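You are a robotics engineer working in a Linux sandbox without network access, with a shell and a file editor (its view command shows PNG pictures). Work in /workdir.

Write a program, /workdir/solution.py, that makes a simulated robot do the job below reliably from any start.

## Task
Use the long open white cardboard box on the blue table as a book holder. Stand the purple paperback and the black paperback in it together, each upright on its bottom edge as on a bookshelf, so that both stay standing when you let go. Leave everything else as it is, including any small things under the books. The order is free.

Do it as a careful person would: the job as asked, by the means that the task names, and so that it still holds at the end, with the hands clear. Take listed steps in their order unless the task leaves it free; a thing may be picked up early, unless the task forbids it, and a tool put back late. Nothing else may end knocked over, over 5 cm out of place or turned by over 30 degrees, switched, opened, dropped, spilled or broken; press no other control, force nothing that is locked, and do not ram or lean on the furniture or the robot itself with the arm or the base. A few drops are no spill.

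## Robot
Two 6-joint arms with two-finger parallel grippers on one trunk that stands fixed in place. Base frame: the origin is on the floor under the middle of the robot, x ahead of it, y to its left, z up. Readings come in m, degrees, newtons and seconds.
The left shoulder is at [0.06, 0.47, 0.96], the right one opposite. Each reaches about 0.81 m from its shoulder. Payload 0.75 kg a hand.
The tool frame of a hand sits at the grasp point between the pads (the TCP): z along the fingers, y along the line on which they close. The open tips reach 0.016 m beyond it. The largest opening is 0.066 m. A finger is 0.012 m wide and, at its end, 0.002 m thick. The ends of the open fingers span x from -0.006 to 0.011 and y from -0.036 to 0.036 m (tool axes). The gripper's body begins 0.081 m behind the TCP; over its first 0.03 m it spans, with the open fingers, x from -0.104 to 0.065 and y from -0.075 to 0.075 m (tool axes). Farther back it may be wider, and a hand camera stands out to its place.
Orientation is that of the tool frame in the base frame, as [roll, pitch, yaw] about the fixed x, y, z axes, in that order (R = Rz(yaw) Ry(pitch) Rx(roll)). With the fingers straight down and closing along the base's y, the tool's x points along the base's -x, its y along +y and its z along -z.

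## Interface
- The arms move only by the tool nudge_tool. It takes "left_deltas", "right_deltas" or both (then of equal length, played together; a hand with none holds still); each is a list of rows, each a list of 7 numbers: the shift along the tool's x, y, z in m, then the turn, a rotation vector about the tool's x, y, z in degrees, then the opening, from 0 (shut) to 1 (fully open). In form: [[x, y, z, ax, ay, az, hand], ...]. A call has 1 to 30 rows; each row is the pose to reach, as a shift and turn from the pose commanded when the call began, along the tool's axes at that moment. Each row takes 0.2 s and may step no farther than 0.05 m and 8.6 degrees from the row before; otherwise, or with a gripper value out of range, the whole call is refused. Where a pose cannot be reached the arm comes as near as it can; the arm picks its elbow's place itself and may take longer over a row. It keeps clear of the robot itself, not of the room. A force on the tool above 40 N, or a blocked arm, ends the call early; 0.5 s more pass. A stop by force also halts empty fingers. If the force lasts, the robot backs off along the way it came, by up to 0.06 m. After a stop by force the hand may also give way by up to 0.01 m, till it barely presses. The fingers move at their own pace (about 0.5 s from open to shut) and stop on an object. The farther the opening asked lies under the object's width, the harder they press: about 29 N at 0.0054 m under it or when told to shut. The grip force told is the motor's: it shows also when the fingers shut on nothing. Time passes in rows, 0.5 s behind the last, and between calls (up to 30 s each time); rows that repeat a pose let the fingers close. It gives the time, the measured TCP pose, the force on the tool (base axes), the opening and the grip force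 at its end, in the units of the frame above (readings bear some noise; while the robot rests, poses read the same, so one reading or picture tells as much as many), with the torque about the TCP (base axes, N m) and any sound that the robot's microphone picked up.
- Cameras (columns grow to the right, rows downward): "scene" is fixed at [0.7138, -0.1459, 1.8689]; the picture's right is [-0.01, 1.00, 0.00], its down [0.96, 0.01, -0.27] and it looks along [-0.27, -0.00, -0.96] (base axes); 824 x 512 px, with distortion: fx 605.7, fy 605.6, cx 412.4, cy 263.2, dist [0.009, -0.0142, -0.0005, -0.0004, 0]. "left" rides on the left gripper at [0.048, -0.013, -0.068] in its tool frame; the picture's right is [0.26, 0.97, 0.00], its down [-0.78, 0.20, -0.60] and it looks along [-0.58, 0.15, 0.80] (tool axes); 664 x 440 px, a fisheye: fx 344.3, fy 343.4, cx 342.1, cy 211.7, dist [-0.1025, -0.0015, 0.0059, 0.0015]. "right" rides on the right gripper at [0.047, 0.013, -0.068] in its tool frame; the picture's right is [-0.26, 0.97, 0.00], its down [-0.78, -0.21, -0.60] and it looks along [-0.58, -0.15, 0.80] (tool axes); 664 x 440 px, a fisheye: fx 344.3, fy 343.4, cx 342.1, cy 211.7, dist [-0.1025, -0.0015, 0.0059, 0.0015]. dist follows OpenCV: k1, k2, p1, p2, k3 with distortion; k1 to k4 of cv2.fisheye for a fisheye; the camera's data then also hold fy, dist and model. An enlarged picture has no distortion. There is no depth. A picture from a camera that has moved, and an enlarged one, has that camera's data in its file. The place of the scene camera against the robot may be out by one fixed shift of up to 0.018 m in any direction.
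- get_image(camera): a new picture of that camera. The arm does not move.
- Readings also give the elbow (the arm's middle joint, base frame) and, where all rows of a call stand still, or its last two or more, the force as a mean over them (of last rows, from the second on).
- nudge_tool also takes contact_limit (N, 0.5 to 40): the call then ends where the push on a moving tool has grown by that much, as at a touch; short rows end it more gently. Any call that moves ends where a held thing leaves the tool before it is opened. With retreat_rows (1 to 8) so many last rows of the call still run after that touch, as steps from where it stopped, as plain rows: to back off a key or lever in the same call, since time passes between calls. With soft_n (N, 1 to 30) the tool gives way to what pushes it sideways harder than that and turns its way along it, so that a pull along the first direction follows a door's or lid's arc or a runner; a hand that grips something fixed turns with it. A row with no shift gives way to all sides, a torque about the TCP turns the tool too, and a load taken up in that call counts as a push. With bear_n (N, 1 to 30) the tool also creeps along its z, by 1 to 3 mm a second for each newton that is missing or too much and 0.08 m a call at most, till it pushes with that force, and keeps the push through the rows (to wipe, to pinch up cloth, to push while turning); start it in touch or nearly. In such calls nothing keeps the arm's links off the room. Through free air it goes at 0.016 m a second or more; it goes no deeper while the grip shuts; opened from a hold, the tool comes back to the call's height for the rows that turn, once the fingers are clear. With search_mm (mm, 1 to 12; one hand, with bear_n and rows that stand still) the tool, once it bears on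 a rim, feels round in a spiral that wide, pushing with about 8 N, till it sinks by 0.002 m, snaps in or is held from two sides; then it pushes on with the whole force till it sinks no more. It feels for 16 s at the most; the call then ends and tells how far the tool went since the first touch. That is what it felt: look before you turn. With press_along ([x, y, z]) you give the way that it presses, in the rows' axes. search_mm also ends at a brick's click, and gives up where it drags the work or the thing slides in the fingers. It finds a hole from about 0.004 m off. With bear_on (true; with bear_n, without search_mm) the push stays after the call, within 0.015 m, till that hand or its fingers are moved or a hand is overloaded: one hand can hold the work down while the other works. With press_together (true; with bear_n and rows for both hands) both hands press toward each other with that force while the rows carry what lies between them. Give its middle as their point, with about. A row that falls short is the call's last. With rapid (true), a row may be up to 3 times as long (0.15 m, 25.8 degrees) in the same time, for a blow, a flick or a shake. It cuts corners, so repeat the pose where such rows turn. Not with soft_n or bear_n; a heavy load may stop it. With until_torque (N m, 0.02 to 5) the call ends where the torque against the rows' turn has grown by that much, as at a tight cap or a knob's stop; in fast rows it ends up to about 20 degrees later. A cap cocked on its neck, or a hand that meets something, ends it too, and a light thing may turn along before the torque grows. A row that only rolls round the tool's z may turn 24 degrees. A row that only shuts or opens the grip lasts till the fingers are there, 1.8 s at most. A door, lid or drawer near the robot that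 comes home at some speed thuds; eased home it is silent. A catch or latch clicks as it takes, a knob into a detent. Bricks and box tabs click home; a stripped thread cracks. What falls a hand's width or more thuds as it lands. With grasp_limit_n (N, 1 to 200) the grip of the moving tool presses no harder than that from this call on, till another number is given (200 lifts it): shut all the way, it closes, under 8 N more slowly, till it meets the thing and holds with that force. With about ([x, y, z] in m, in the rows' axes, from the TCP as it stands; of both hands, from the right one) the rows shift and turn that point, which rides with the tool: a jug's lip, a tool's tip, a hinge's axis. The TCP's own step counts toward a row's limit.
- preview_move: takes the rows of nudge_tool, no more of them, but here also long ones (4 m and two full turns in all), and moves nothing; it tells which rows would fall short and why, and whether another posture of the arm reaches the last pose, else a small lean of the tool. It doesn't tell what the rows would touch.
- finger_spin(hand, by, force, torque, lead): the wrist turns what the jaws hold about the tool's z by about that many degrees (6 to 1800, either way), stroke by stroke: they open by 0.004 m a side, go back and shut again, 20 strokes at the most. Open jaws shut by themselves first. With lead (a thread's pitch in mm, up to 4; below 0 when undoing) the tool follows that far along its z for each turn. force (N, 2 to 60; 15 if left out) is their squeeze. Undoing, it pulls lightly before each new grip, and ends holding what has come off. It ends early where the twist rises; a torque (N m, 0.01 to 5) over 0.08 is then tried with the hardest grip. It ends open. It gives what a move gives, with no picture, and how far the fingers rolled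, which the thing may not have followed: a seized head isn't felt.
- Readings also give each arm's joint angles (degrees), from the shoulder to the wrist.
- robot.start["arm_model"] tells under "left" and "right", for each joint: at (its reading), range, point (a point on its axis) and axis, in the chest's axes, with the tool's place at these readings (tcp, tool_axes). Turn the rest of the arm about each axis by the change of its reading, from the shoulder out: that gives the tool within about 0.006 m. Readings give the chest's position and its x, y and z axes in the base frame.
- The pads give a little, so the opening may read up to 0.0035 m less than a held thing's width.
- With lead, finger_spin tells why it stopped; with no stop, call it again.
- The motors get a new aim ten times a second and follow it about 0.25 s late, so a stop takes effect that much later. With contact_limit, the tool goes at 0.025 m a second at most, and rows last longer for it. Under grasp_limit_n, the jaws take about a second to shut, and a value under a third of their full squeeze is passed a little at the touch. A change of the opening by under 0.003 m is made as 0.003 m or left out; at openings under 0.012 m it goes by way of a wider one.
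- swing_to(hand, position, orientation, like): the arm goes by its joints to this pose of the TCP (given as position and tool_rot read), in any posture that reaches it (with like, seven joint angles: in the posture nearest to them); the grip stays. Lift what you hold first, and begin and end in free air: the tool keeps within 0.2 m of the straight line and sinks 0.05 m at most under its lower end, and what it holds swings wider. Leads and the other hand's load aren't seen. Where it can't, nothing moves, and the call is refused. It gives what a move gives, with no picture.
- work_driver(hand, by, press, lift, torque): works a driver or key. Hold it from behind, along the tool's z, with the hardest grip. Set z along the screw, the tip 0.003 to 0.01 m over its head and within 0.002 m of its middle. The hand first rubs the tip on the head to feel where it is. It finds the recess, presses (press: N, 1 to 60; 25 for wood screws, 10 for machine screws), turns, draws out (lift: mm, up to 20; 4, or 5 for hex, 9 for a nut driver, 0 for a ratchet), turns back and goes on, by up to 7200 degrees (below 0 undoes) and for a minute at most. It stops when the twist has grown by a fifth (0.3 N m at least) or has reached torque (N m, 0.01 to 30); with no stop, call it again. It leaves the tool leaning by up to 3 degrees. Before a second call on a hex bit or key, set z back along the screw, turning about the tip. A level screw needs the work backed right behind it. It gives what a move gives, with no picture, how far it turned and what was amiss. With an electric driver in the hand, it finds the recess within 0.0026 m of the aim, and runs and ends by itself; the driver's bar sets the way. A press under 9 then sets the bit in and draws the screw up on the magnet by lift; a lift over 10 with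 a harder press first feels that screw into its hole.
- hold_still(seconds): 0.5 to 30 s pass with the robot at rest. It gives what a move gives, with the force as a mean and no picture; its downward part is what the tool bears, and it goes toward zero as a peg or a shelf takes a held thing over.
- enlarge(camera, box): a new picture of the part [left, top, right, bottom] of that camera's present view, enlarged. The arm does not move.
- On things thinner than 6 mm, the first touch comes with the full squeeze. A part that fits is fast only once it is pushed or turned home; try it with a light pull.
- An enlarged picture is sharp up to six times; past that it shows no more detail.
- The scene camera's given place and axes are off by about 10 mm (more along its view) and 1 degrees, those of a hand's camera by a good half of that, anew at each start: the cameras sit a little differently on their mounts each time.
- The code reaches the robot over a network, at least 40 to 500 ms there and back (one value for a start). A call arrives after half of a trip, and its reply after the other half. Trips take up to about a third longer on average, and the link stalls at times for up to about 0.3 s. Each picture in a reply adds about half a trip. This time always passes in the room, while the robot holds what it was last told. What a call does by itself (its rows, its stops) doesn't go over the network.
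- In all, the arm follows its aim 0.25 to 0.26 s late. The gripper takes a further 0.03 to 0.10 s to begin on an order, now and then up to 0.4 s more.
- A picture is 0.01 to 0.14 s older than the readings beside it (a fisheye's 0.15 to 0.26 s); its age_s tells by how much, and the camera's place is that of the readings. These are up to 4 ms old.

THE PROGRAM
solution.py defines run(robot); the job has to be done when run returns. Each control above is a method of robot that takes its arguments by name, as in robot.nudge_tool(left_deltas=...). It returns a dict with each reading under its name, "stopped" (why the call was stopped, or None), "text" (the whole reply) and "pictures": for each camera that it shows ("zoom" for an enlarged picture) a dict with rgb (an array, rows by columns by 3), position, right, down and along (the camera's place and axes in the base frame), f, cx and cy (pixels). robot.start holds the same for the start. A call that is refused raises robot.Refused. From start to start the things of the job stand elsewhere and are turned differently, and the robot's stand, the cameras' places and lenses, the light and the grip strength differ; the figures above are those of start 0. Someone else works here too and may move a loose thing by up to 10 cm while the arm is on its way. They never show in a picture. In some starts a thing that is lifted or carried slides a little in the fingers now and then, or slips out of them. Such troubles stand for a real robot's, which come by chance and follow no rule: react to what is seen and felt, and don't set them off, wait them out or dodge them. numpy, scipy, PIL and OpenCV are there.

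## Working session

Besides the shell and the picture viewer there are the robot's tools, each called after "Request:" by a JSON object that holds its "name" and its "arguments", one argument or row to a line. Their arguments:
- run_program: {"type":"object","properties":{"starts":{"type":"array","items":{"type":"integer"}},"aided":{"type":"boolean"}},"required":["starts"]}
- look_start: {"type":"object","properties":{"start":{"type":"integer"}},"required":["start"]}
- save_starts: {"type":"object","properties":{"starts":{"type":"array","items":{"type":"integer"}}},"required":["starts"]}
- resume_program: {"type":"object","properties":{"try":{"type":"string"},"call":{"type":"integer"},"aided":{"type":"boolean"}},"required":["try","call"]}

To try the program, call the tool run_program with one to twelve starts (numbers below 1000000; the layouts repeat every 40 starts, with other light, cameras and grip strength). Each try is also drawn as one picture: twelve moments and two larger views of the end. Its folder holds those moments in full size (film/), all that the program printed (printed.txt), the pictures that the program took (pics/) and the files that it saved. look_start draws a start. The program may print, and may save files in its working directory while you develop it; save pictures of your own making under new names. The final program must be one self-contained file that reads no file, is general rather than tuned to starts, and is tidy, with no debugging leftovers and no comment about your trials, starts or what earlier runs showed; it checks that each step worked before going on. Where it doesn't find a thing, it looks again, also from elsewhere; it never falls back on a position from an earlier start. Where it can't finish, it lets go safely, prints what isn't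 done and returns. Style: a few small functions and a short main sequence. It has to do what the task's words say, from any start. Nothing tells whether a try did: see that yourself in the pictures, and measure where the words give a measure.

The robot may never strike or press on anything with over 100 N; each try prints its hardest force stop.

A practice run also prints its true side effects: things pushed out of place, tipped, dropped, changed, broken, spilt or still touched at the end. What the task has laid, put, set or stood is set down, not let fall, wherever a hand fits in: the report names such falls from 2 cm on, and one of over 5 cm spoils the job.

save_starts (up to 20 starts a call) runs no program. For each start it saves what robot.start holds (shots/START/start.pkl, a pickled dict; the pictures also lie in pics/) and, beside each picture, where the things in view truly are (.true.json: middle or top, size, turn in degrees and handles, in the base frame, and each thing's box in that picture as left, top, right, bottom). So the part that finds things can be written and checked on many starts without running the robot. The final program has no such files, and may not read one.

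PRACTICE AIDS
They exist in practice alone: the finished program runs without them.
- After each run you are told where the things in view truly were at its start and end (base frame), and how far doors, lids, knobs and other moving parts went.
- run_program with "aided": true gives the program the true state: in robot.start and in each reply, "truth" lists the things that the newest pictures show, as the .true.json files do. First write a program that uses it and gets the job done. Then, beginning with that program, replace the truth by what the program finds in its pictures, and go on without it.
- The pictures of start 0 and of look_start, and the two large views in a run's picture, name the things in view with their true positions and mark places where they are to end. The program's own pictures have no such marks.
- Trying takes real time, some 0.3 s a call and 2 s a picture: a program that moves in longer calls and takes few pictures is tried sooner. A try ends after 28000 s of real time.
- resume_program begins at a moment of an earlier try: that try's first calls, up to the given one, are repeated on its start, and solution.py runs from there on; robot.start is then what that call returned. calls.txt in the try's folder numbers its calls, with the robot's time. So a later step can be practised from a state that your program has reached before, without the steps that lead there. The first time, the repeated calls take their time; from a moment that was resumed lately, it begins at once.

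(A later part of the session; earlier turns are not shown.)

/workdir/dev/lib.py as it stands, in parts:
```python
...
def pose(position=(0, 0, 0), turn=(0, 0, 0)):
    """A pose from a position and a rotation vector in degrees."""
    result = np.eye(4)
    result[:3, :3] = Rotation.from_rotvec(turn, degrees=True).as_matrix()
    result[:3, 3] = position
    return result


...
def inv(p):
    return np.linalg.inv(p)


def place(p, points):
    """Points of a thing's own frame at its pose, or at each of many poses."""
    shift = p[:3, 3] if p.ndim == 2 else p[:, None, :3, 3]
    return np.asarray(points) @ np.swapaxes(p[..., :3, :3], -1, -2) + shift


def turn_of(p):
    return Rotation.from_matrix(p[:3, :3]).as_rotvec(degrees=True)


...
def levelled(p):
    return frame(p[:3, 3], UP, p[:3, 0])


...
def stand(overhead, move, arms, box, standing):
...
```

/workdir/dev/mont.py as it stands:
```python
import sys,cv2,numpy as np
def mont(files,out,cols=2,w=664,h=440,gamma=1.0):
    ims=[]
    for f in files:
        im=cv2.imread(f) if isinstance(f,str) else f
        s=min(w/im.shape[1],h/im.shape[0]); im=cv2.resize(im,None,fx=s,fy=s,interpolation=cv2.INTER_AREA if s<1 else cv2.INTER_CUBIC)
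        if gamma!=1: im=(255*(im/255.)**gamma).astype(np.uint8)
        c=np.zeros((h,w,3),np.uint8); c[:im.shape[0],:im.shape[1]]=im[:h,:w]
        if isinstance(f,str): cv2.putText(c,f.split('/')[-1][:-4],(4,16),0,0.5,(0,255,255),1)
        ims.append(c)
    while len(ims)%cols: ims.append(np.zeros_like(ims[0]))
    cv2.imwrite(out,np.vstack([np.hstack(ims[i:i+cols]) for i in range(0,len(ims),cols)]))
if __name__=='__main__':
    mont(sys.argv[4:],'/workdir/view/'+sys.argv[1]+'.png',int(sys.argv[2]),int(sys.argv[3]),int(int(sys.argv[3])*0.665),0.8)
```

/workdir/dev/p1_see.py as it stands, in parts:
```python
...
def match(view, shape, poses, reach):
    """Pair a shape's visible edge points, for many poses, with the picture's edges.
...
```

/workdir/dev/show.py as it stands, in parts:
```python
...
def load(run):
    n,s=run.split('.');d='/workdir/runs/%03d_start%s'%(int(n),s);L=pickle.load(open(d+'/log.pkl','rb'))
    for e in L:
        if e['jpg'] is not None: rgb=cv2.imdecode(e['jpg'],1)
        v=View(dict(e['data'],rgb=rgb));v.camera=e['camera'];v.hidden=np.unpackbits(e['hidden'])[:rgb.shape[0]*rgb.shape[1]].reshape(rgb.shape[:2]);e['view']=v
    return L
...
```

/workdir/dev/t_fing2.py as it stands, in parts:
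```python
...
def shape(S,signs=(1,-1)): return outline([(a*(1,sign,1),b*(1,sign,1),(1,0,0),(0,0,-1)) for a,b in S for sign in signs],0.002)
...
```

```bash
cd /workdir/runs/010_start3; tail -n 75 trace.txt | cut -c1-260
```

```text
   #32 t41 l shift<go<hand_over<run p[0.465 0.033 1.007] q[ 41  25 107 152  45 110] F[ 4 -5 -8] w0.0217  
   #33 t42 l shift<go<hand_over<run p[0.466 0.034 1.008] q[ 41  24 107 153  45 110] F[ 10  -6 -13] w0.0217  
   #34 t44 r travel<grasp<hand_over<run p[ 0.465 -0.414  1.078] q[  5  -7  98   6  64 -62] F[-14  -1  -7] w0.0659  
   #35 t45 r travel<grasp<hand_over<run p[ 0.511 -0.166  1.113] q[  32    6   88   11   35 -104] F[-14  -9  -6] w0.0659  
#36 right pap[ 0.551 -0.188  0.799] y88 t90 f0.788 tis[0.562 0.077 0.756] y-115 t0 f0.720 pap[ 0.532 -0.005  1.011] y-169 t92 f0.996
      fit see_close book share 0.80 n256 at [ 0.532 -0.007  1.021] h-5.3 lean(y,z) [-2.8  3.3] step [-3. -7. 11.] [ 3.5  2.7 -5.4]
   #37 t48 r travel<grasp<hand_over<run p[ 0.506 -0.151  1.112] q[ 36   2 102 -13   8 -78] F[16 10  2] w0.0659  
   #38 t49 r travel<grasp<hand_over<run p[ 0.416 -0.101  1.128] q[ 41  -4 116 -39 -21 -50] F[13 11  2] w0.0659  
   #39 t51 r shift<go<grasp<hand_over p[ 0.405 -0.103  1.065] q[ 41   2 126 -22 -39 -69] F[2 2 8] w0.0659  
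   #40 t52 r shift<go<grasp<hand_over p[ 0.408 -0.103  1.046] q[ 41   5 126 -21 -40 -70] F[2 3 8] w0.0659  
#41 right pap[ 0.551 -0.188  0.799] y88 t90 f0.788 tis[0.562 0.077 0.756] y-115 t0 f0.720 pap[ 0.531 -0.005  1.013] y-170 t92 f0.998
      fit see_close book share 0.22 n256 at [ 0.526 -0.009  1.005] h-4.7 lean(y,z) [-1.1  5.1] step [ -5.  -4. -16.] [ 1.8 -1.7  0.7]
   #42 t54 r shift<go<grasp<hand_over p[ 0.42  -0.087  1.005] q[ 42  14 125 -18 -48 -75] F[ -9 -10   5] w0.0659  
   #43 t55 r shift<go<grasp<hand_over p[ 0.421 -0.082  1.011] q[ 42  14 124 -17 -48 -75] F[ -9 -10   6] w0.0659  
#44 right pap[ 0.551 -0.188  0.799] y88 t90 f0.788 tis[0.562 0.077 0.756] y-115 t0 f0.720 pap[ 0.531 -0.005  1.014] y-170 t92 f0.999
      fit see_close book share 0.51 n256 at [ 0.531 -0.008  1.008] h-4.2 lean(y,z) [-1.3  5.1] step [5. 3. 2.] [-0.1  0.2  0.5]
   #45 t57 r shift<go<grasp<hand_over p[ 0.458 -0.034  1.016] q[ 43  22 109 -19 -42 -72] F[-12 -11   1] w0.0659  
   #46 t58 r shift<go<grasp<hand_over p[ 0.458 -0.034  1.014] q[ 43  22 109 -19 -42 -72] F[-6 -4  5] w0.0659  
#47 right pap[ 0.551 -0.188  0.799] y88 t90 f0.788 tis[0.562 0.077 0.756] y-115 t0 f0.720 pap[ 0.531 -0.005  1.015] y-171 t92 f1.000
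      fit see_close book share 0.75 n256 at [ 0.542 -0.013  1.011] h-3.8 lean(y,z) [-1.9  5. ] step [11. -5.  4.] [-0.1  0.7  0.4]
   #48 t60 r shift<go<grasp<hand_over p[ 0.467 -0.043  1.012] q[ 42  22 109 -22 -41 -69] F[-11  -9  -1] w0.0659  
   #49 t61 r shift<go<grasp<hand_over p[ 0.469 -0.041  1.014] q[ 42  22 108 -23 -40 -69] F[-10  -8  -2] w0.0659  
   #50 t62 r shift<go<grasp<hand_over p[ 0.47  -0.042  1.014] q[ 41  22 108 -23 -40 -69] F[-2 -1 -1] w0.0659  
   #51 t65 r set_fingers<grasp<hand_over<run p[ 0.47  -0.042  1.015] q[ 41  22 108 -23 -40 -68] F[-2 -1  0] w0.0217  
#52 right pap[ 0.551 -0.188  0.799] y88 t90 f0.788 tis[0.562 0.077 0.756] y-115 t0 f0.720 pap[ 0.531 -0.005  1.019] y177 t92 f1.004
      fit see_close book share 0.77 n256 at [ 0.547 -0.013  1.012] h-4.9 lean(y,z) [-3.5 -0.1] step [4. 1. 3.] [-0.5 -1.2 -0.8]
   #53 t68 l set_fingers<let_go<hand_over<run p[0.465 0.034 1.019] q[ 41  24 107 153  45 109] F[ 6 -4 -7] w0.0528  
   #54 t71 l shift<go<let_go<hand_over p[0.425 0.101 1.02 ] q[ 37  14 124 151  53 109] F[ 12 -11  -7] w0.0528  
   #55 t72 l set_fingers<let_go<hand_over<run p[0.424 0.101 1.02 ] q[ 37  13 125 151  53 108] F[ 9 -9 -8] w0.0657  
   #56 t74 l travel<park<hand_over<run p[0.428 0.164 1.068] q[ 20   7 120 113  62  68] F[ -2   0 -10] w0.0657  
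   #57 t76 l travel<park<hand_over<run p[0.414 0.27  1.073] q[  3  -2 115  75  72  27] F[ 0 -2 -9] w0.0657  
   #58 t77 l travel<park<hand_over<run p[0.372 0.397 1.048] q[ -9 -10 111  37  82   3] F[  1  -2 -11] w0.0657  
   #59 t79 l travel<park<hand_over<run p[0.302 0.558 1.069] q[-20 -18 107   0  93 -21] F[  1  -1 -10] w0.0657  
   #60 t81 r travel<stand<run<run p[ 0.552 -0.083  1.013] q[ 38  22  93  11  -4 -63] F[-14  -7  -5] w0.0217  
   #61 t82 r travel<stand<run<run p[ 0.515 -0.039  1.063] q[ 36  24  74  46  36 -56] F[-20 -11  -7] w0.0217  
   #62 t84 r shift<go<stand<run p[ 0.518 -0.039  1.07 ] q[ 35  24  73  46  37 -56] F[-14  -9  -7] w0.0217  
   #63 t84 r shift<go<stand<run p[ 0.519 -0.039  1.071] q[ 35  24  73  46  37 -55] F[-9 -6 -7] w0.0217  
viewpoint -70 65.0632319933695 0.000632319933694987
   #64 t86 l travel<stand<run<run p[0.414 0.45  1.018] q[ -6  -4 104  17  76 -56] F[-15  -1  -4] w0.0657  
   #65 t87 l travel<stand<run<run p[0.48  0.307 0.967] q[  9  10 101  34  57 -92] F[-16   3  -1] w0.0657  
#66 scene pap[ 0.551 -0.188  0.799] y88 t90 f0.788 tis[0.562 0.077 0.756] y-115 t0 f0.720 pap[ 0.529 -0.018  0.985] y-24 t7 f0.892
      fit fit_box box share 0.40 n167 at [0.547 0.083 0.72 ] h65.3 lean(y,z) [-0. -0.] step [-0. -0. -0.] [-0.   0.   0.2]
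#67 left pap[ 0.551 -0.188  0.799] y88 t90 f0.788 tis[0.562 0.077 0.756] y-115 t0 f0.720 pap[ 0.529 -0.018  0.985] y-24 t7 f0.893
      fit fit_box box share 0.67 n270 at [0.573 0.073 0.728] h67.6 lean(y,z) [-2.5 -0.9] step [  2. -28.   8.] [-0.9  2.5  2.3]
#68 left pap[ 0.551 -0.188  0.799] y88 t90 f0.788 tis[0.562 0.077 0.756] y-115 t0 f0.720 pap[ 0.529 -0.018  0.985] y-24 t7 f0.893
      fit see book share 0.82 n220 at [ 0.517 -0.017  0.984] h67.6 lean(y,z) [-0.5  3.5] step [ 17. -14. -11.] [-2.7 -3.9 -0. ]
#69 scene pap[ 0.551 -0.188  0.799] y88 t90 f0.788 tis[0.562 0.077 0.756] y-115 t0 f0.720 pap[ 0.529 -0.018  0.986] y-24 t7 f0.893
   #70 t91 r shift<go<stand<run p[ 0.535 -0.036  1.104] q[ 35  26  64  42  40 -46] F[-22 -13 -11] w0.0217  
   #71 t92 r shift<go<stand<run p[ 0.538 -0.034  1.093] q[ 35  28  63  42  41 -46] F[-23 -14 -10] w0.0217  
#72 left pap[ 0.551 -0.188  0.799] y88 t90 f0.788 tis[0.562 0.077 0.756] y-115 t0 f0.720 pap[ 0.545 -0.01   1.006] y-27 t4 f0.914
      fit see book share 0.83 n220 at [ 0.533 -0.008  1.005] h65.2 lean(y,z) [-0.1 -0.2] step [2. 0. 0.] [ 0.1  0.1 -0.2]
#73 scene pap[ 0.551 -0.188  0.799] y88 t90 f0.788 tis[0.562 0.077 0.756] y-115 t0 f0.720 pap[ 0.545 -0.01   1.006] y-27 t4 f0.914
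   #74 t95 r shift<go<stand<run p[0.58  0.045 0.999] q[ 39  52  38  37  39 -39] F[-30 -22  -7] w0.0217  
   #75 t96 r shift<go<stand<run p[0.577 0.048 0.997] q[ 39  52  38  37  39 -40] F[14  9  3] w0.0217  
   #76 t97 r shift<go<stand<run p[0.576 0.048 0.988] q[ 39  52  40  38  38 -40] F[21 14  1] w0.0217  
   #77 t98 r shift<go<stand<run p[0.574 0.048 0.981] q[ 39  52  41  39  37 -42] F[13 10  2] w0.0217 stopped in row 1 (right hand): the force on the tool passed its limit at 40 N (the readings are from after the stop); the commanded pose is now the measured one
Traceback (most recent call last):
  File "solution.py", line 898, in run
    try: _run(_Spy(robot))
         ~~~~^^^^^^^^^^^^^
  File "solution.py", line 855, in run
    box, book = stand(overhead, plan.stand, arms, box, standing)
                ~~~~~^^^^^^^^^^^^^^^^^^^^^^^^^^^^^^^^^^^^^^^^^^^
  File "solution.py", line 809, in stand
    arm.go(stations()[index])
    ~~~~~~^^^^^^^^^^^^^^^^^^^
  File "solution.py", line 512, in go
    self.shift(target, step)
    ~~~~~~~~~~^^^^^^^^^^^^^^
  File "solution.py", line 507, in shift
    self.call("nudge_tool", **{self.side + "_deltas": rows})
    ~~~~~~~~~^^^^^^^^^^^^^^^^^^^^^^^^^^^^^^^^^^^^^^^^^^^^^^^
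  File "solution.py", line 498, in call
    raise Trouble(f"the {self.side} arm stopped: {reply['stopped']}")
<run_path>.Trouble: the right arm stopped: stopped in row 1 (right hand): the force on the tool passed its limit at 40 N (the readings are from after the stop); the commanded pose is now the measured one
```

View /workdir/runs/010_start3/film.png

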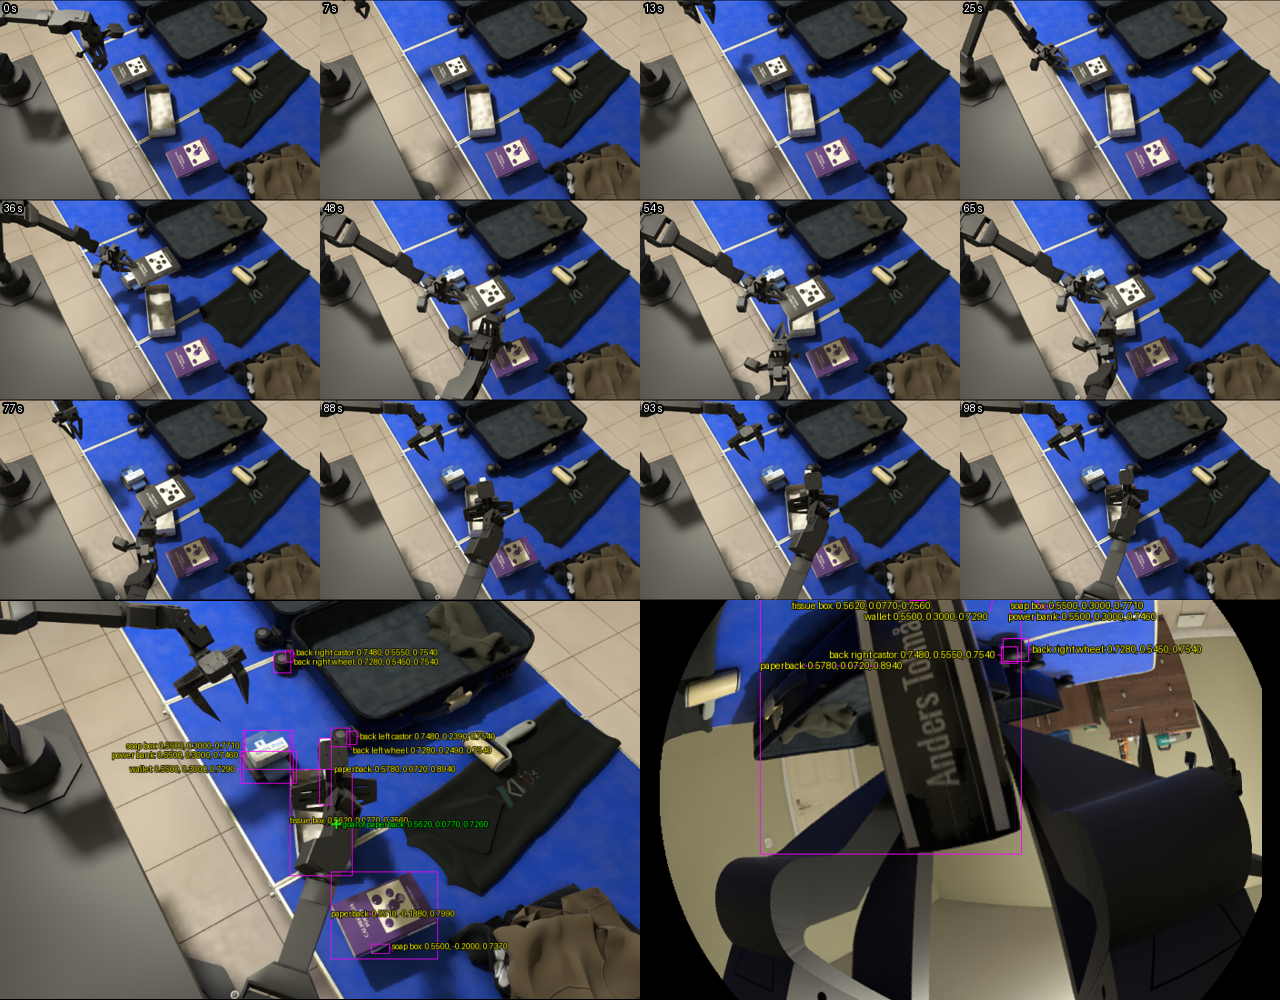

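```bash
cd /workdir/dev; cat > t_acc.py <<'EOF'
"""estimated vs true pose of the held book relative to the box, for each look in stand()"""
import sys,glob,pickle
from lib import *
np.set_printoptions(suppress=True,linewidth=200,precision=1)
for d in sorted(glob.glob('/workdir/runs/%03d_start*'%int(sys.argv[1])),key=lambda d:int(d.split('start')[1])):
    if len(sys.argv)>2 and d.split('start')[1] not in sys.argv[2:]: continue
    L=pickle.load(open(d+'/log.pkl','rb'));print(d);box=None;tb=None
    for e in L:
        T=e['truth'] or []
        for t in T:
            if t['name']=='tissue box': tb=t
        if e['kind']=='box' and 'dist' not in e['data'] or e['kind']=='box' and e['data'].get('model')!='fisheye':
            box=levelled(e['pose']);tbox=pose((*tb['centre'][:2],0.72),(0,0,tb['yaw']))
            if tbox[:3,0]@box[:3,0]<0: tbox=tbox@pose(turn=(0,0,180))
            print('  box share %.2f n%d yawerr %.1f'%(e['share'],e['shape'].shape[1],turn_of(inv(tbox)@box)[2]))
        elif e['kind']=='box': print('  side box share %.2f'%e['share'])
        if e['who'] in('see','fit_upright'):
            est=inv(box)@e['pose']
            bs=[t for t in T if t['name']=='paperback']
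            if not bs: continue
            t=min(bs,key=lambda t:np.linalg.norm(place(inv(tbox),np.array(t['centre']))-est[:3,3]))
            tr=place(inv(tbox),np.array(t['centre']))
            print('    #%d %-11s sh %.2f n%3d true %s err %s tilt est %.1f true %d foot %.0f'%(e['data']['call'],e['who'],e['share'],e['shape'].shape[1],(tr*1000).round(),((est[:3,3]-tr)*1000).round(),np.degrees(np.arccos(min(1,abs(est[2,0])))),t['tilt'],(t['foot_top_z'][0]-.723)*1000))
EOF
python3 t_acc.py 10 2 5 6 7
```

```text
/workdir/runs/010_start2
  box share 0.77 n237 yawerr -0.1
  side box share 0.56
    #37 see         sh 0.76 n232 true [-104.   26.  277.] err [-1. -0. -0.] tilt est 1.0 true 1 foot 183
    #38 fit_upright sh 0.52 n215 true [-104.   26.  277.] err [-2.  1. -0.] tilt est 1.0 true 1 foot 184
    #42 see         sh 0.76 n232 true [-87.  22. 287.] err [-2.  2. -0.] tilt est 0.0 true 1 foot 194
    #43 fit_upright sh 0.54 n221 true [-87.  22. 287.] err [-1.  1. -0.] tilt est 0.1 true 1 foot 194
    #50 see         sh 0.69 n229 true [ -0.  24. 185.] err [-1. -1. -3.] tilt est 1.3 true 1 foot 92
    #51 fit_upright sh 0.61 n209 true [ -0.  24. 186.] err [-3.  1. -4.] tilt est 1.3 true 1 foot 93
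    #53 see         sh 0.70 n230 true [  1.  22. 194.] err [-2.  2. -3.] tilt est 0.7 true 1 foot 101
    #54 fit_upright sh 0.60 n207 true [  2.  23. 194.] err [-3.  1. -3.] tilt est 0.6 true 1 foot 102
    #57 see         sh 0.36 n144 true [ -4.  26. 121.] err [ 0. -0.  0.] tilt est 0.3 true 5 foot 25
    #58 fit_upright sh 0.49 n211 true [ -5.  27. 121.] err [ 5. -0.  0.] tilt est 0.3 true 5 foot 25
    #60 see         sh 0.39 n112 true [-1. 27. 96.] err [ 2. -1. -2.] tilt est 0.2 true 4 foot 0
    #61 fit_upright sh 0.53 n209 true [-1. 27. 96.] err [ 4.  1. -2.] tilt est 0.3 true 4 foot 0
    #66 see         sh 0.53 n142 true [-9. 30. 92.] err [ 6. -3.  1.] tilt est 0.2 true 0 foot 0
    #67 fit_upright sh 0.61 n256 true [-9. 30. 92.] err [-1.  1.  1.] tilt est 0.2 true 0 foot 0
  box share 0.74 n196 yawerr -0.1
  side box share 0.55
    #135 see         sh 0.60 n227 true [-139.  -20.  281.] err [-0. -1.  2.] tilt est 1.7 true 1 foot 188
    #136 fit_upright sh 0.48 n231 true [-139.  -20.  281.] err [-2.  1.  2.] tilt est 1.7 true 1 foot 188
    #139 see         sh 0.64 n227 true [-123.  -25.  285.] err [-2.  0.  2.] tilt est 0.2 true 2 foot 191
    #140 fit_upright sh 0.51 n227 true [-123.  -25.  285.] err [-2.  0.  2.] tilt est 0.1 true 2 foot 191
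    #142 see         sh 0.61 n228 true [-32. -28. 187.] err [-3. -1.  3.] tilt est 0.7 true 2 foot 93
    #143 fit_upright sh 0.47 n219 true [-31. -27. 187.] err [-1. -1.  3.] tilt est 0.7 true 2 foot 93
    #146 see         sh 0.75 n140 true [-33. -20. 119.] err [ 1. -2.  2.] tilt est 0.1 true 2 foot 25
    #147 fit_upright sh 0.53 n219 true [-33. -20. 118.] err [-2. -1.  3.] tilt est 0.0 true 2 foot 25
    #149 see         sh 0.70 n109 true [-32. -24.  93.] err [-2. -2.  2.] tilt est 0.3 true 2 foot 0
    #150 fit_upright sh 0.52 n220 true [-32. -24.  93.] err [-1. -1.  2.] tilt est 0.3 true 2 foot 0
    #155 see         sh 0.75 n142 true [-32. -20.  92.] err [-1. -2.  3.] tilt est 0.5 true 0 foot 0
    #156 fit_upright sh 0.58 n256 true [-32. -20.  92.] err [-1.  1.  3.] tilt est 0.4 true 0 foot 0
/workdir/runs/010_start5
  box share 0.69 n262 yawerr -0.5
  side box share 0.63
    #39 see         sh 0.78 n221 true [-77.  15. 279.] err [-23.  15.  -6.] tilt est 3.2 true 4 foot 185
    #40 fit_upright sh 0.36 n237 true [-77.  15. 279.] err [-9. -1. -6.] tilt est 3.3 true 4 foot 185
    #47 see         sh 0.76 n220 true [-82.  35. 292.] err [-7. -2. -6.] tilt est 0.0 true 1 foot 199
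    #48 fit_upright sh 0.32 n233 true [-81.  35. 292.] err [-4. -1. -6.] tilt est 0.1 true 1 foot 199
    #52 see         sh 0.77 n220 true [-87.  30. 292.] err [-3. -2. -6.] tilt est 0.2 true 1 foot 200
    #53 fit_upright sh 0.31 n234 true [-87.  30. 292.] err [-4. -1. -6.] tilt est 0.2 true 1 foot 200
    #56 see         sh 0.73 n223 true [  5.  23. 197.] err [-1. -0.  0.] tilt est 0.3 true 1 foot 104
    #57 fit_upright sh 0.23 n232 true [  5.  23. 197.] err [-6. -4.  0.] tilt est 0.3 true 1 foot 104
    #61 see         sh 0.67 n223 true [  7.  30. 189.] err [-4. -4.  1.] tilt est 0.3 true 1 foot 97
    #62 fit_upright sh 0.18 n233 true [  7.  30. 189.] err [-7. -4.  1.] tilt est 0.3 true 1 foot 97
    #65 see         sh 0.71 n131 true [  4.  28. 118.] err [-4. -6. -3.] tilt est 0.3 true 1 foot 26
    #66 fit_upright sh 0.14 n232 true [  4.  28. 118.] err [-3. -3. -3.] tilt est 0.3 true 1 foot 26
    #68 see         sh 0.65 n106 true [ 4. 29. 95.] err [-5. -6. -6.] tilt est 0.3 true 1 foot 3
    #69 fit_upright sh 0.17 n233 true [ 4. 29. 94.] err [-6. -2. -5.] tilt est 0.3 true 1 foot 2
    #74 see         sh 0.70 n142 true [ 2. 30. 92.] err [-4. -7. -6.] tilt est 0.7 true 0 foot 0
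    #75 fit_upright sh 0.39 n256 true [ 2. 30. 92.] err [-8.  0. -6.] tilt est 0.7 true 0 foot 0
  box share 0.69 n212 yawerr -0.7
  side box share 0.71
    #143 see         sh 0.76 n217 true [-121.  -42.  288.] err [-2. -3.  1.] tilt est 3.5 true 3 foot 193
    #144 fit_upright sh 0.72 n238 true [-121.  -42.  288.] err [-1. -3.  1.] tilt est 3.4 true 3 foot 193
    #147 see         sh 0.78 n217 true [-124.  -22.  284.] err [-1. -3. -0.] tilt est 0.2 true 0 foot 191
    #148 fit_upright sh 0.73 n231 true [-124.  -22.  284.] err [-2. -2. -0.] tilt est 0.2 true 0 foot 192
    #153 see         sh 0.56 n223 true [-32. -28. 191.] err [-2. -3.  0.] tilt est 0.9 true 1 foot 99
    #154 fit_upright sh 0.51 n233 true [-32. -28. 191.] err [-2. -1.  0.] tilt est 0.9 true 1 foot 99
    #157 see         sh 0.53 n137 true [-33. -23. 122.] err [-4.  0. -0.] tilt est 0.2 true 1 foot 29
    #158 fit_upright sh 0.58 n232 true [-33. -23. 121.] err [-3. -1.  1.] tilt est 0.2 true 1 foot 29
    #160 see         sh 0.56 n106 true [-34. -24.  92.] err [-3. -1. -0.] tilt est 0.2 true 0 foot 0
    #161 fit_upright sh 0.55 n233 true [-34. -24.  92.] err [-4. -0. -0.] tilt est 0.3 true 0 foot 0
    #166 see         sh 0.62 n142 true [-35. -23.  92.] err [-4. -2. -0.] tilt est 0.1 true 0 foot 0
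    #167 fit_upright sh 0.55 n256 true [-35. -23.  92.] err [-3. -2. -0.] tilt est 0.1 true 0 foot 0
/workdir/runs/010_start6
  box share 0.82 n243 yawerr 0.3
  side box share 0.67
    #36 see         sh 0.87 n235 true [-99. -27. 297.] err [ 3. -1. -0.] tilt est 0.5 true 1 foot 204
    #37 fit_upright sh 0.56 n231 true [-99. -27. 297.] err [-1.  2. -0.] tilt est 0.6 true 1 foot 204
    #40 see         sh 0.87 n234 true [-88. -26. 287.] err [-1.  2. -2.] tilt est 0.3 true 1 foot 194
    #41 fit_upright sh 0.55 n229 true [-87. -26. 287.] err [-2.  2. -2.] tilt est 0.3 true 1 foot 194
    #43 see         sh 0.78 n234 true [  2. -26. 192.] err [-3.  4. -4.] tilt est 0.4 true 0 foot 100
    #44 fit_upright sh 0.52 n225 true [  2. -26. 192.] err [-2.  1. -4.] tilt est 0.4 true 0 foot 100
    #47 see         sh 0.67 n148 true [  3. -27. 124.] err [-2.  2. -3.] tilt est 0.4 true 0 foot 32
    #48 fit_upright sh 0.49 n225 true [  3. -27. 124.] err [-3.  2. -3.] tilt est 0.4 true 0 foot 32
    #50 see         sh 0.70 n115 true [  2. -29.  94.] err [-3.  2. -4.] tilt est 0.4 true 1 foot 2
    #51 fit_upright sh 0.46 n228 true [  2. -29.  94.] err [-3.  2. -4.] tilt est 0.5 true 1 foot 2
    #56 see         sh 0.76 n142 true [  0. -30.  92.] err [-5.  5. -2.] tilt est 0.2 true 0 foot 0
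    #57 fit_upright sh 0.53 n256 true [  0. -30.  92.] err [-3.  1. -2.] tilt est 0.2 true 0 foot 0
  box share 0.76 n258 yawerr 0.2
  side box share 0.71
    #99 see         sh 0.79 n232 true [-129.   14.  291.] err [-8. -2.  6.] tilt est 0.5 true 1 foot 198
    #100 fit_upright sh 0.64 n253 true [-130.   15.  291.] err [1. 3. 6.] tilt est 0.5 true 1 foot 198
    #104 see         sh 0.81 n234 true [-126.   24.  279.] err [-0.  2.  7.] tilt est 0.3 true 0 foot 187
    #105 fit_upright sh 0.64 n255 true [-126.   24.  280.] err [0. 2. 6.] tilt est 0.3 true 0 foot 188
    #112 see         sh 0.62 n175 true [-36.  26. 176.] err [2. 1. 9.] tilt est 0.2 true 1 foot 84
    #113 fit_upright sh 0.68 n254 true [-36.  26. 176.] err [1. 2. 9.] tilt est 0.2 true 1 foot 84
    #116 see         sh 0.58 n234 true [-36.  22. 185.] err [1. 4. 6.] tilt est 0.8 true 1 foot 92
    #117 fit_upright sh 0.65 n253 true [-35.  22. 185.] err [-1.  1.  6.] tilt est 0.8 true 1 foot 93
    #120 see         sh 0.69 n101 true [-34.  25. 116.] err [-0. -1.  7.] tilt est 0.2 true 1 foot 23
    #121 fit_upright sh 0.62 n254 true [-33.  26. 115.] err [-1. -0.  8.] tilt est 0.2 true 1 foot 23
    #125 see         sh 0.61 n 78 true [-33.  23.  92.] err [-0. -1.  7.] tilt est 1.1 true 2 foot 0
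    #126 fit_upright sh 0.64 n241 true [-33.  23.  92.] err [ 1. -1.  7.] tilt est 1.1 true 2 foot 0
    #131 see         sh 0.79 n 99 true [-33.  27.  92.] err [1. 1. 8.] tilt est 0.2 true 0 foot 0
    #132 fit_upright sh 0.70 n256 true [-33.  27.  92.] err [-0.  2.  8.] tilt est 0.2 true 0 foot 0
/workdir/runs/010_start7
  box share 0.67 n242 yawerr 0.3
  side box share 0.56
    #71 see         sh 0.90 n192 true [-87.  -2. 277.] err [-16.  -6.  -6.] tilt est 2.3 true 4 foot 183
    #72 fit_upright sh 0.33 n225 true [-87.  -2. 277.] err [-3. -3. -7.] tilt est 2.3 true 4 foot 183
    #75 see         sh 0.90 n192 true [-87. -21. 293.] err [-3. -3. -6.] tilt est 0.1 true 2 foot 201
    #76 fit_upright sh 0.36 n227 true [-87. -21. 293.] err [-2. -3. -6.] tilt est 0.1 true 2 foot 201
    #79 see         sh 0.74 n235 true [  4. -20. 197.] err [-3. -0. -5.] tilt est 0.9 true 2 foot 105
    #80 fit_upright sh 0.32 n215 true [  4. -20. 197.] err [-2. -3. -5.] tilt est 0.9 true 2 foot 105
    #83 see         sh 0.71 n149 true [  2. -23. 126.] err [-0. -3. -5.] tilt est 0.2 true 1 foot 33
    #84 fit_upright sh 0.35 n216 true [  1. -24. 125.] err [ 0. -2. -4.] tilt est 0.2 true 1 foot 32
    #86 see         sh 0.66 n112 true [ -0. -22.  93.] err [-1. -3. -6.] tilt est 0.4 true 1 foot 0
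    #87 fit_upright sh 0.41 n216 true [ -0. -22.  93.] err [-1. -3. -6.] tilt est 0.5 true 1 foot 0
    #92 see         sh 0.71 n142 true [ -3. -21.  92.] err [-1. -3. -6.] tilt est 0.6 true 0 foot 0
    #93 fit_upright sh 0.55 n256 true [ -3. -21.  92.] err [-1. -2. -6.] tilt est 0.6 true 0 foot 0
  box share 0.73 n217 yawerr 0.3
  side box share 0.64
    #132 see         sh 0.89 n190 true [-101.   30.  283.] err [ -6.  -6. -11.] tilt est 11.0 true 11 foot 182
    #133 fit_upright sh 0.38 n235 true [-101.   30.  283.] err [ -3.  -4. -11.] tilt est 11.0 true 11 foot 182
    #136 see         sh 0.87 n192 true [-121.   26.  298.] err [ -4.  -3. -12.] tilt est 0.3 true 2 foot 205
    #137 fit_upright sh 0.34 n231 true [-121.   26.  298.] err [ -3.  -4. -12.] tilt est 0.3 true 2 foot 205
    #141 see         sh 0.87 n234 true [-30.  32. 204.] err [ -2.  -5. -11.] tilt est 0.8 true 2 foot 112
    #142 fit_upright sh 0.44 n224 true [-30.  32. 204.] err [ -3.  -3. -11.] tilt est 0.8 true 2 foot 112
    #144 see         sh 0.74 n150 true [-33.  27. 134.] err [ -3.  -4. -13.] tilt est 0.5 true 1 foot 41
    #145 fit_upright sh 0.39 n222 true [-33.  27. 133.] err [ -3.  -4. -12.] tilt est 0.5 true 1 foot 41
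    #147 see         sh 0.80 n113 true [-31.  29. 103.] err [ -2.  -5. -12.] tilt est 0.3 true 2 foot 10
    #148 fit_upright sh 0.47 n220 true [-31.  29. 102.] err [ -3.  -3. -11.] tilt est 0.4 true 2 foot 10
    #153 see         sh 0.73 n142 true [-30.  31.  92.] err [ -3.  -3. -12.] tilt est 1.1 true 0 foot 0
    #154 fit_upright sh 0.69 n256 true [-30.  31.  92.] err [ -2.  -3. -12.] tilt est 1.1 true 0 foot 0
```

```bash
cd /workdir/dev; python3 t_acc.py 10 8 9 10 | awk '/fit_upright/ && (++n%2==0) {print; next} !/see|fit_upright/ {print}' | cut -c1-150; cd ../runs; python3 - <<'EOF'
import re,glob
for d in sorted(glob.glob('/workdir/runs/010_*')):
    L=open(d+'/trace.txt').read().split('\n')
    F=[]
    for l in L:
        m=re.match(r'\s+#(\d+) t\d+ (\w) (\S+) p\[.*?\] q\[(.*?)\] F\[(.*?)\] w(\S+)(.*)',l)
        if m:
            f=sum(float(x)**2 for x in m[5].split())**.5;F.append((round(f),m[1],m[4].split()[2]))
            if m[7].strip(): print('   ',l[:250])
    print(d,sorted(F)[-4:],[l for l in L if l.startswith(('purple','black'))])
EOF
```

```text
/workdir/runs/010_start8
  box share 0.66 n204 yawerr 0.3
  side box share 0.69
    #44 fit_upright sh 0.48 n209 true [-90.  23. 281.] err [3. 3. 0.] tilt est 0.4 true 0 foot 189
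    #57 fit_upright sh 0.39 n150 true [ -7.  22. 185.] err [ 3. -1.  0.] tilt est 2.1 true 4 foot 89
    #67 fit_upright sh 0.54 n157 true [ -2.  26. 121.] err [ 4. -2.  1.] tilt est 0.2 true 4 foot 26
    #76 fit_upright sh 0.45 n256 true [-5. 32. 92.] err [2. 3. 3.] tilt est 0.5 true 0 foot 0
  box share 0.67 n248 yawerr 0.3
  side box share 0.66
    #151 fit_upright sh 0.60 n212 true [-128.  -30.  286.] err [ 2.  4. -0.] tilt est 0.5 true 3 foot 191
    #167 fit_upright sh 0.39 n191 true [-36. -27. 195.] err [2. 2. 1.] tilt est 1.7 true 3 foot 100
    #178 fit_upright sh 0.40 n200 true [-37. -27. 120.] err [1. 2. 1.] tilt est 0.3 true 4 foot 25
    #187 fit_upright sh 0.52 n256 true [-37. -23.  92.] err [2. 3. 2.] tilt est 0.7 true 0 foot 0
/workdir/runs/010_start9
  box share 0.70 n221 yawerr 0.2
  side box share 0.80
    #73 fit_upright sh 0.65 n214 true [-92.  26. 283.] err [-1.  1. -0.] tilt est 0.1 true 1 foot 190
    #88 fit_upright sh 0.65 n208 true [  2.  25. 196.] err [-2. -1. -2.] tilt est 0.4 true 1 foot 103
    #95 fit_upright sh 0.57 n202 true [ 0. 23. 93.] err [-3. -2. -2.] tilt est 0.4 true 2 foot 0
  box share 0.78 n243 yawerr 0.1
  side box share 0.68
    #139 fit_upright sh 0.44 n220 true [-117.  -21.  298.] err [-3.  5.  2.] tilt est 2.7 true 5 foot 202
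    #151 fit_upright sh 0.68 n214 true [-38. -28. 181.] err [-1.  2.  1.] tilt est 0.0 true 1 foot 89
    #159 fit_upright sh 0.44 n214 true [-41. -26. 114.] err [2. 3. 1.] tilt est 0.5 true 5 foot 17
    #168 fit_upright sh 0.57 n256 true [-44. -27.  92.] err [-0.  1.  2.] tilt est 0.4 true 0 foot 0
/workdir/runs/010_start10
  box share 0.62 n270 yawerr -0.0
  side box share 0.74
    #43 fit_upright sh 0.57 n211 true [-85.  23. 286.] err [-2.  5. -2.] tilt est 0.5 true 3 foot 192
    #54 fit_upright sh 0.41 n204 true [ -1.  24. 179.] err [-1. -0.  5.] tilt est 0.3 true 2 foot 87
    #65 fit_upright sh 0.39 n201 true [  3.  26. 114.] err [-2.  2.  4.] tilt est 0.3 true 1 foot 22
    #74 fit_upright sh 0.50 n256 true [ 4. 23. 92.] err [0. 0. 2.] tilt est 0.4 true 0 foot 0
  box share 0.78 n197 yawerr 0.1
  side box share 0.67
    #149 fit_upright sh 0.52 n211 true [-123.  -28.  286.] err [-1.  0.  0.] tilt est 0.3 true 2 foot 192
    #161 fit_upright sh 0.53 n200 true [-36. -25. 184.] err [-1. -2.  4.] tilt est 2.0 true 2 foot 90
    #169 fit_upright sh 0.48 n199 true [-38. -21. 112.] err [ 8. -3.  3.] tilt est 0.3 true 5 foot 16
    #178 fit_upright sh 0.71 n256 true [-45. -18.  92.] err [ 2. -2.  8.] tilt est 0.4 true 0 foot 0
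/workdir/runs/010_start10 [(22, '70', '83'), (25, '162', '81'), (25, '44', '62'), (26, '163', '82')] ['black left 45 left 45 (0, 0.025, 1) 0.33', 'purple right 60 left 45 (-0.035, -0.025, 1) 1.13']
/workdir/runs/010_start2 [(26, '45', '42'), (27, '141', '48'), (29, '44', '42'), (35, '48', '43')] ['black left 60 left 60 (0, 0.025, 1) 0.41', 'purple right 60 left 60 (-0.035, -0.025, 1) 1.09']
       #77 t98 r shift<go<stand<run p[0.574 0.048 0.981] q[ 39  52  41  39  37 -42] F[13 10  2] w0.0217 stopped in row 1 (right hand): the force on the tool passed its limit at 40 N (the readings are from after the stop); the commanded pose is now the me
/workdir/runs/010_start3 [(25, '76', '40'), (28, '70', '64'), (29, '71', '63'), (38, '74', '38')] ['black left 60 right 60 (0, -0.025, 1) 1.14']
/workdir/runs/010_start5 [(23, '50', '85'), (23, '55', '72'), (25, '54', '72'), (26, '58', '70')] ['black left 45 left 45 (0, 0.025, 1) 0.34', 'purple right 60 left 75 (-0.035, -0.025, 1) 1.27']
       #127 t188 l set_fingers<let_go<stand<run p[0.45  0.004 0.886] q[ 68  54  68 -85  72 117] F[-4  7  0] w0.0217  ["left hand out of reach, approached as far as the arm can: row 1 (row 1: the arm can't take that pose from this posture; short by 0.0 m 
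/workdir/runs/010_start6 [(26, '90', '68'), (27, '123', '68'), (27, '92', '60'), (29, '101', '66')] ['purple right 60 right 60 (0, -0.025, 1) 0.27', 'black left 75 left 75 (-0.035, 0.025, 1) 0.39']
/workdir/runs/010_start7 [(19, '127', '98'), (19, '74', '106'), (21, '125', '88'), (24, '123', '70')] ['black left 60 right 60 (0, -0.025, 1) 1.09', 'purple right 60 right 60 (-0.035, 0.025, 1) 0.26']
/workdir/runs/010_start8 [(25, '41', '68'), (27, '169', '76'), (31, '59', '49'), (33, '50', '47')] ['black left 45 left 45 (0, 0.025, 1) 0.33', 'purple right 60 left 45 (-0.035, -0.025, 1) 1.13']
/workdir/runs/010_start9 [(20, '97', '84'), (21, '135', '76'), (24, '74', '60'), (27, '77', '61')] ['purple right 60 left 45 (0, 0.025, 1) 1.13', 'black left 60 left 60 (-0.035, -0.025, 1) 0.3']
```

```bash
cd /workdir/dev; python3 t_acc.py 10 8 | grep -v fit_upright | cut -c1-150; sed -n '/#161 /,/#179 /p' ../runs/010_start10/trace.txt | cut -c1-230 | sed 's/pap\[ 0.567[^p]*//; s/tis\[[^p]*//'; python3 show.py 3 560 10.8:56,66,150,177 10.10:160,168
```

```text
/workdir/runs/010_start8
  box share 0.66 n204 yawerr 0.3
  side box share 0.69
    #39 see         sh 0.77 n224 true [-100.    2.  300.] err [-8.  7.  4.] tilt est 3.2 true 3 foot 205
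    #43 see         sh 0.71 n223 true [-90.  23. 281.] err [0. 5. 0.] tilt est 0.4 true 0 foot 189
    #48 see         sh 0.75 n223 true [-94.  25. 283.] err [ 5. -0.  0.] tilt est 1.3 true 3 foot 189
    #56 see         sh 0.61 n225 true [ -7.  22. 185.] err [ 8. -0.  0.] tilt est 2.0 true 4 foot 89
    #62 see         sh 0.70 n225 true [ -4.  25. 191.] err [ 4. -2.  1.] tilt est 0.4 true 3 foot 96
    #66 see         sh 0.60 n139 true [ -2.  26. 121.] err [ 5. -3.  1.] tilt est 0.3 true 4 foot 26
    #69 see         sh 0.56 n108 true [-2. 28. 94.] err [ 4. -2.  0.] tilt est 0.3 true 3 foot 0
    #75 see         sh 0.66 n142 true [-5. 32. 92.] err [ 4. -4.  3.] tilt est 0.5 true 0 foot 0
  box share 0.67 n248 yawerr 0.3
  side box share 0.66
    #146 see         sh 0.56 n223 true [-143.  -50.  288.] err [-4. -0.  1.] tilt est 3.2 true 5 foot 191
    #150 see         sh 0.58 n223 true [-129.  -31.  286.] err [ 4.  5. -0.] tilt est 0.4 true 3 foot 191
    #158 see         sh 0.56 n225 true [-40. -30. 187.] err [ 4.  3. -0.] tilt est 1.0 true 3 foot 93
    #166 see         sh 0.54 n225 true [-37. -28. 195.] err [5. 0. 1.] tilt est 1.8 true 3 foot 100
    #173 see         sh 0.63 n225 true [-40. -27. 189.] err [-0.  3.  0.] tilt est 0.2 true 4 foot 94
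    #177 see         sh 0.63 n139 true [-37. -27. 120.] err [2. 1. 1.] tilt est 0.2 true 3 foot 25
    #180 see         sh 0.67 n108 true [-33. -26.  94.] err [1. 1. 1.] tilt est 0.2 true 3 foot 0
    #186 see         sh 0.68 n142 true [-37. -23.  92.] err [1. 0. 2.] tilt est 0.7 true 0 foot 0
#161 scene pap[0.506 0.003 0.904] y55 t2 f0.813 pap[0.567 0.017 0.812] y51 t0 f0.723
      fit fit_upright book share 0.53 n200 at [0.484 0.001 0.902] h144.5 lean(y,z) [ 2.  -0.4] step [-0.  4. -0.] [-0.4 -0.  -0. ]
   #162 t216 l shift<go<stand<run p[0.487 0.017 0.982] q[ 50  27  81 -27  26  28] F[ 15 -20  -5] w0.0216  
   #163 t217 l shift<go<stand<run p[0.485 0.019 0.982] q[ 50  26  82 -28  26  28] F[ 16 -20  -4] w0.0216  
#164 right pap[0.51  0.004 0.908] y53 t2 f0.819 pap[0.567 0.017 0.812] y51 t0 f0.723
      fit see book share 0.62 n225 at [0.488 0.    0.907] h143.2 lean(y,z) [ 0.3 -0.2] step [-1. -0. -1.] [-0.2  0.2  0.5]
#165 scene pap[0.51  0.004 0.908] y53 t2 f0.819 pap[0.567 0.017 0.812] y51 t0 f0.723
      fit fit_upright book share 0.46 n203 at [0.487 0.002 0.907] h143.4 lean(y,z) [ 0.3 -0.2] step [-0.  2. -0.] [-0.2 -0.  -0. ]
   #166 t221 l shift<go<stand<run p[0.488 0.018 0.941] q[ 50  29  87 -44  17  45] F[ 0 -2  4] w0.0216  
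   #167 t222 l shift<go<stand<run p[0.486 0.019 0.91 ] q[ 50  32  88 -46  16  48] F[-3  2  3] w0.0216  
#168 right pap[0.507 0.006 0.832] y53 t5 f0.739 pap[0.567 0.017 0.812] y51 t0 f0.723
      fit see book share 0.48 n138 at [ 0.485 -0.001  0.829] h142.9 lean(y,z) [0.3 0.1] step [ 6.  0. -3.] [-0.1 -0.   0.7]
#169 scene pap[0.507 0.007 0.832] y53 t5 f0.739 pap[0.567 0.017 0.812] y51 t0 f0.723
      fit fit_upright book share 0.48 n199 at [ 0.492 -0.001  0.829] h142.4 lean(y,z) [0.3 0.1] step [-0. -6.  4.] [ 0.5 -0.   0. ]
   #170 t226 l shift<stand<run<run p[0.484 0.022 0.892] q[ 50  33  90 -62  14  64] F[ 1 -2  7] w0.0216  
#171 right pap[0.507 0.008 0.815] y54 t4 f0.723 pap[0.567 0.017 0.812] y51 t0 f0.723
      fit see book share 0.48 n113 at [ 0.493 -0.001  0.812] h143.8 lean(y,z) [-0.2 -0.3] step [-1. -2. -0.] [-0.4  0.1  0.4]
#172 scene pap[0.506 0.008 0.815] y53 t4 f0.723 pap[0.567 0.017 0.812] y51 t0 f0.723
      fit fit_upright book share 0.60 n200 at [0.487 0.003 0.812] h143.3 lean(y,z) [-0.2 -0.2] step [-0.  7. -1.] [ 0.4 -0.   0. ]
   #173 t230 l set_fingers<let_go<stand<run p[0.482 0.021 0.889] q[ 51  33  90 -62  14  64] F[-1 -1  5] w0.0525  
   #174 t233 l shift<go<let_go<stand p[0.432 0.056 0.919] q[ 53  21 103 -62  16  65] F[ 10 -12  -8] w0.0525  
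   #175 t234 l set_fingers<let_go<stand<run p[0.431 0.057 0.919] q[ 53  21 104 -61  16  65] F[ 10 -13  -8] w0.0655  
   #176 t236 l shift<go<stand<run p[0.399 0.079 1.023] q[ 55   6 105 -39  26  42] F[ 5 -5 -7] w0.0655  
#177 right pap[0.503 0.014 0.812] y54 t0 f0.723 pap[0.567 0.017 0.812] y51 t0 f0.723
      fit see book share 0.56 n142 at [ 0.486 -0.001  0.814] h144.4 lean(y,z) [-0.4 -0.1] step [-9. -0. -2.] [-1.3  0.1 -0.4]
#178 scene pap[0.503 0.014 0.812] y54 t0 f0.723 pap[0.567 0.017 0.812] y51 t0 f0.723
      fit fit_upright book share 0.71 n256 at [0.484 0.01  0.814] h144.2 lean(y,z) [-0.3 -0.1] step [-0.  8.  8.] [0.3 0.  0. ]
   #179 t240 l travel<park<run<run p[0.458 0.405 1.032] q[ 18  -5 106 -20  59  11] F[15 -5  2] w0.0655  
```

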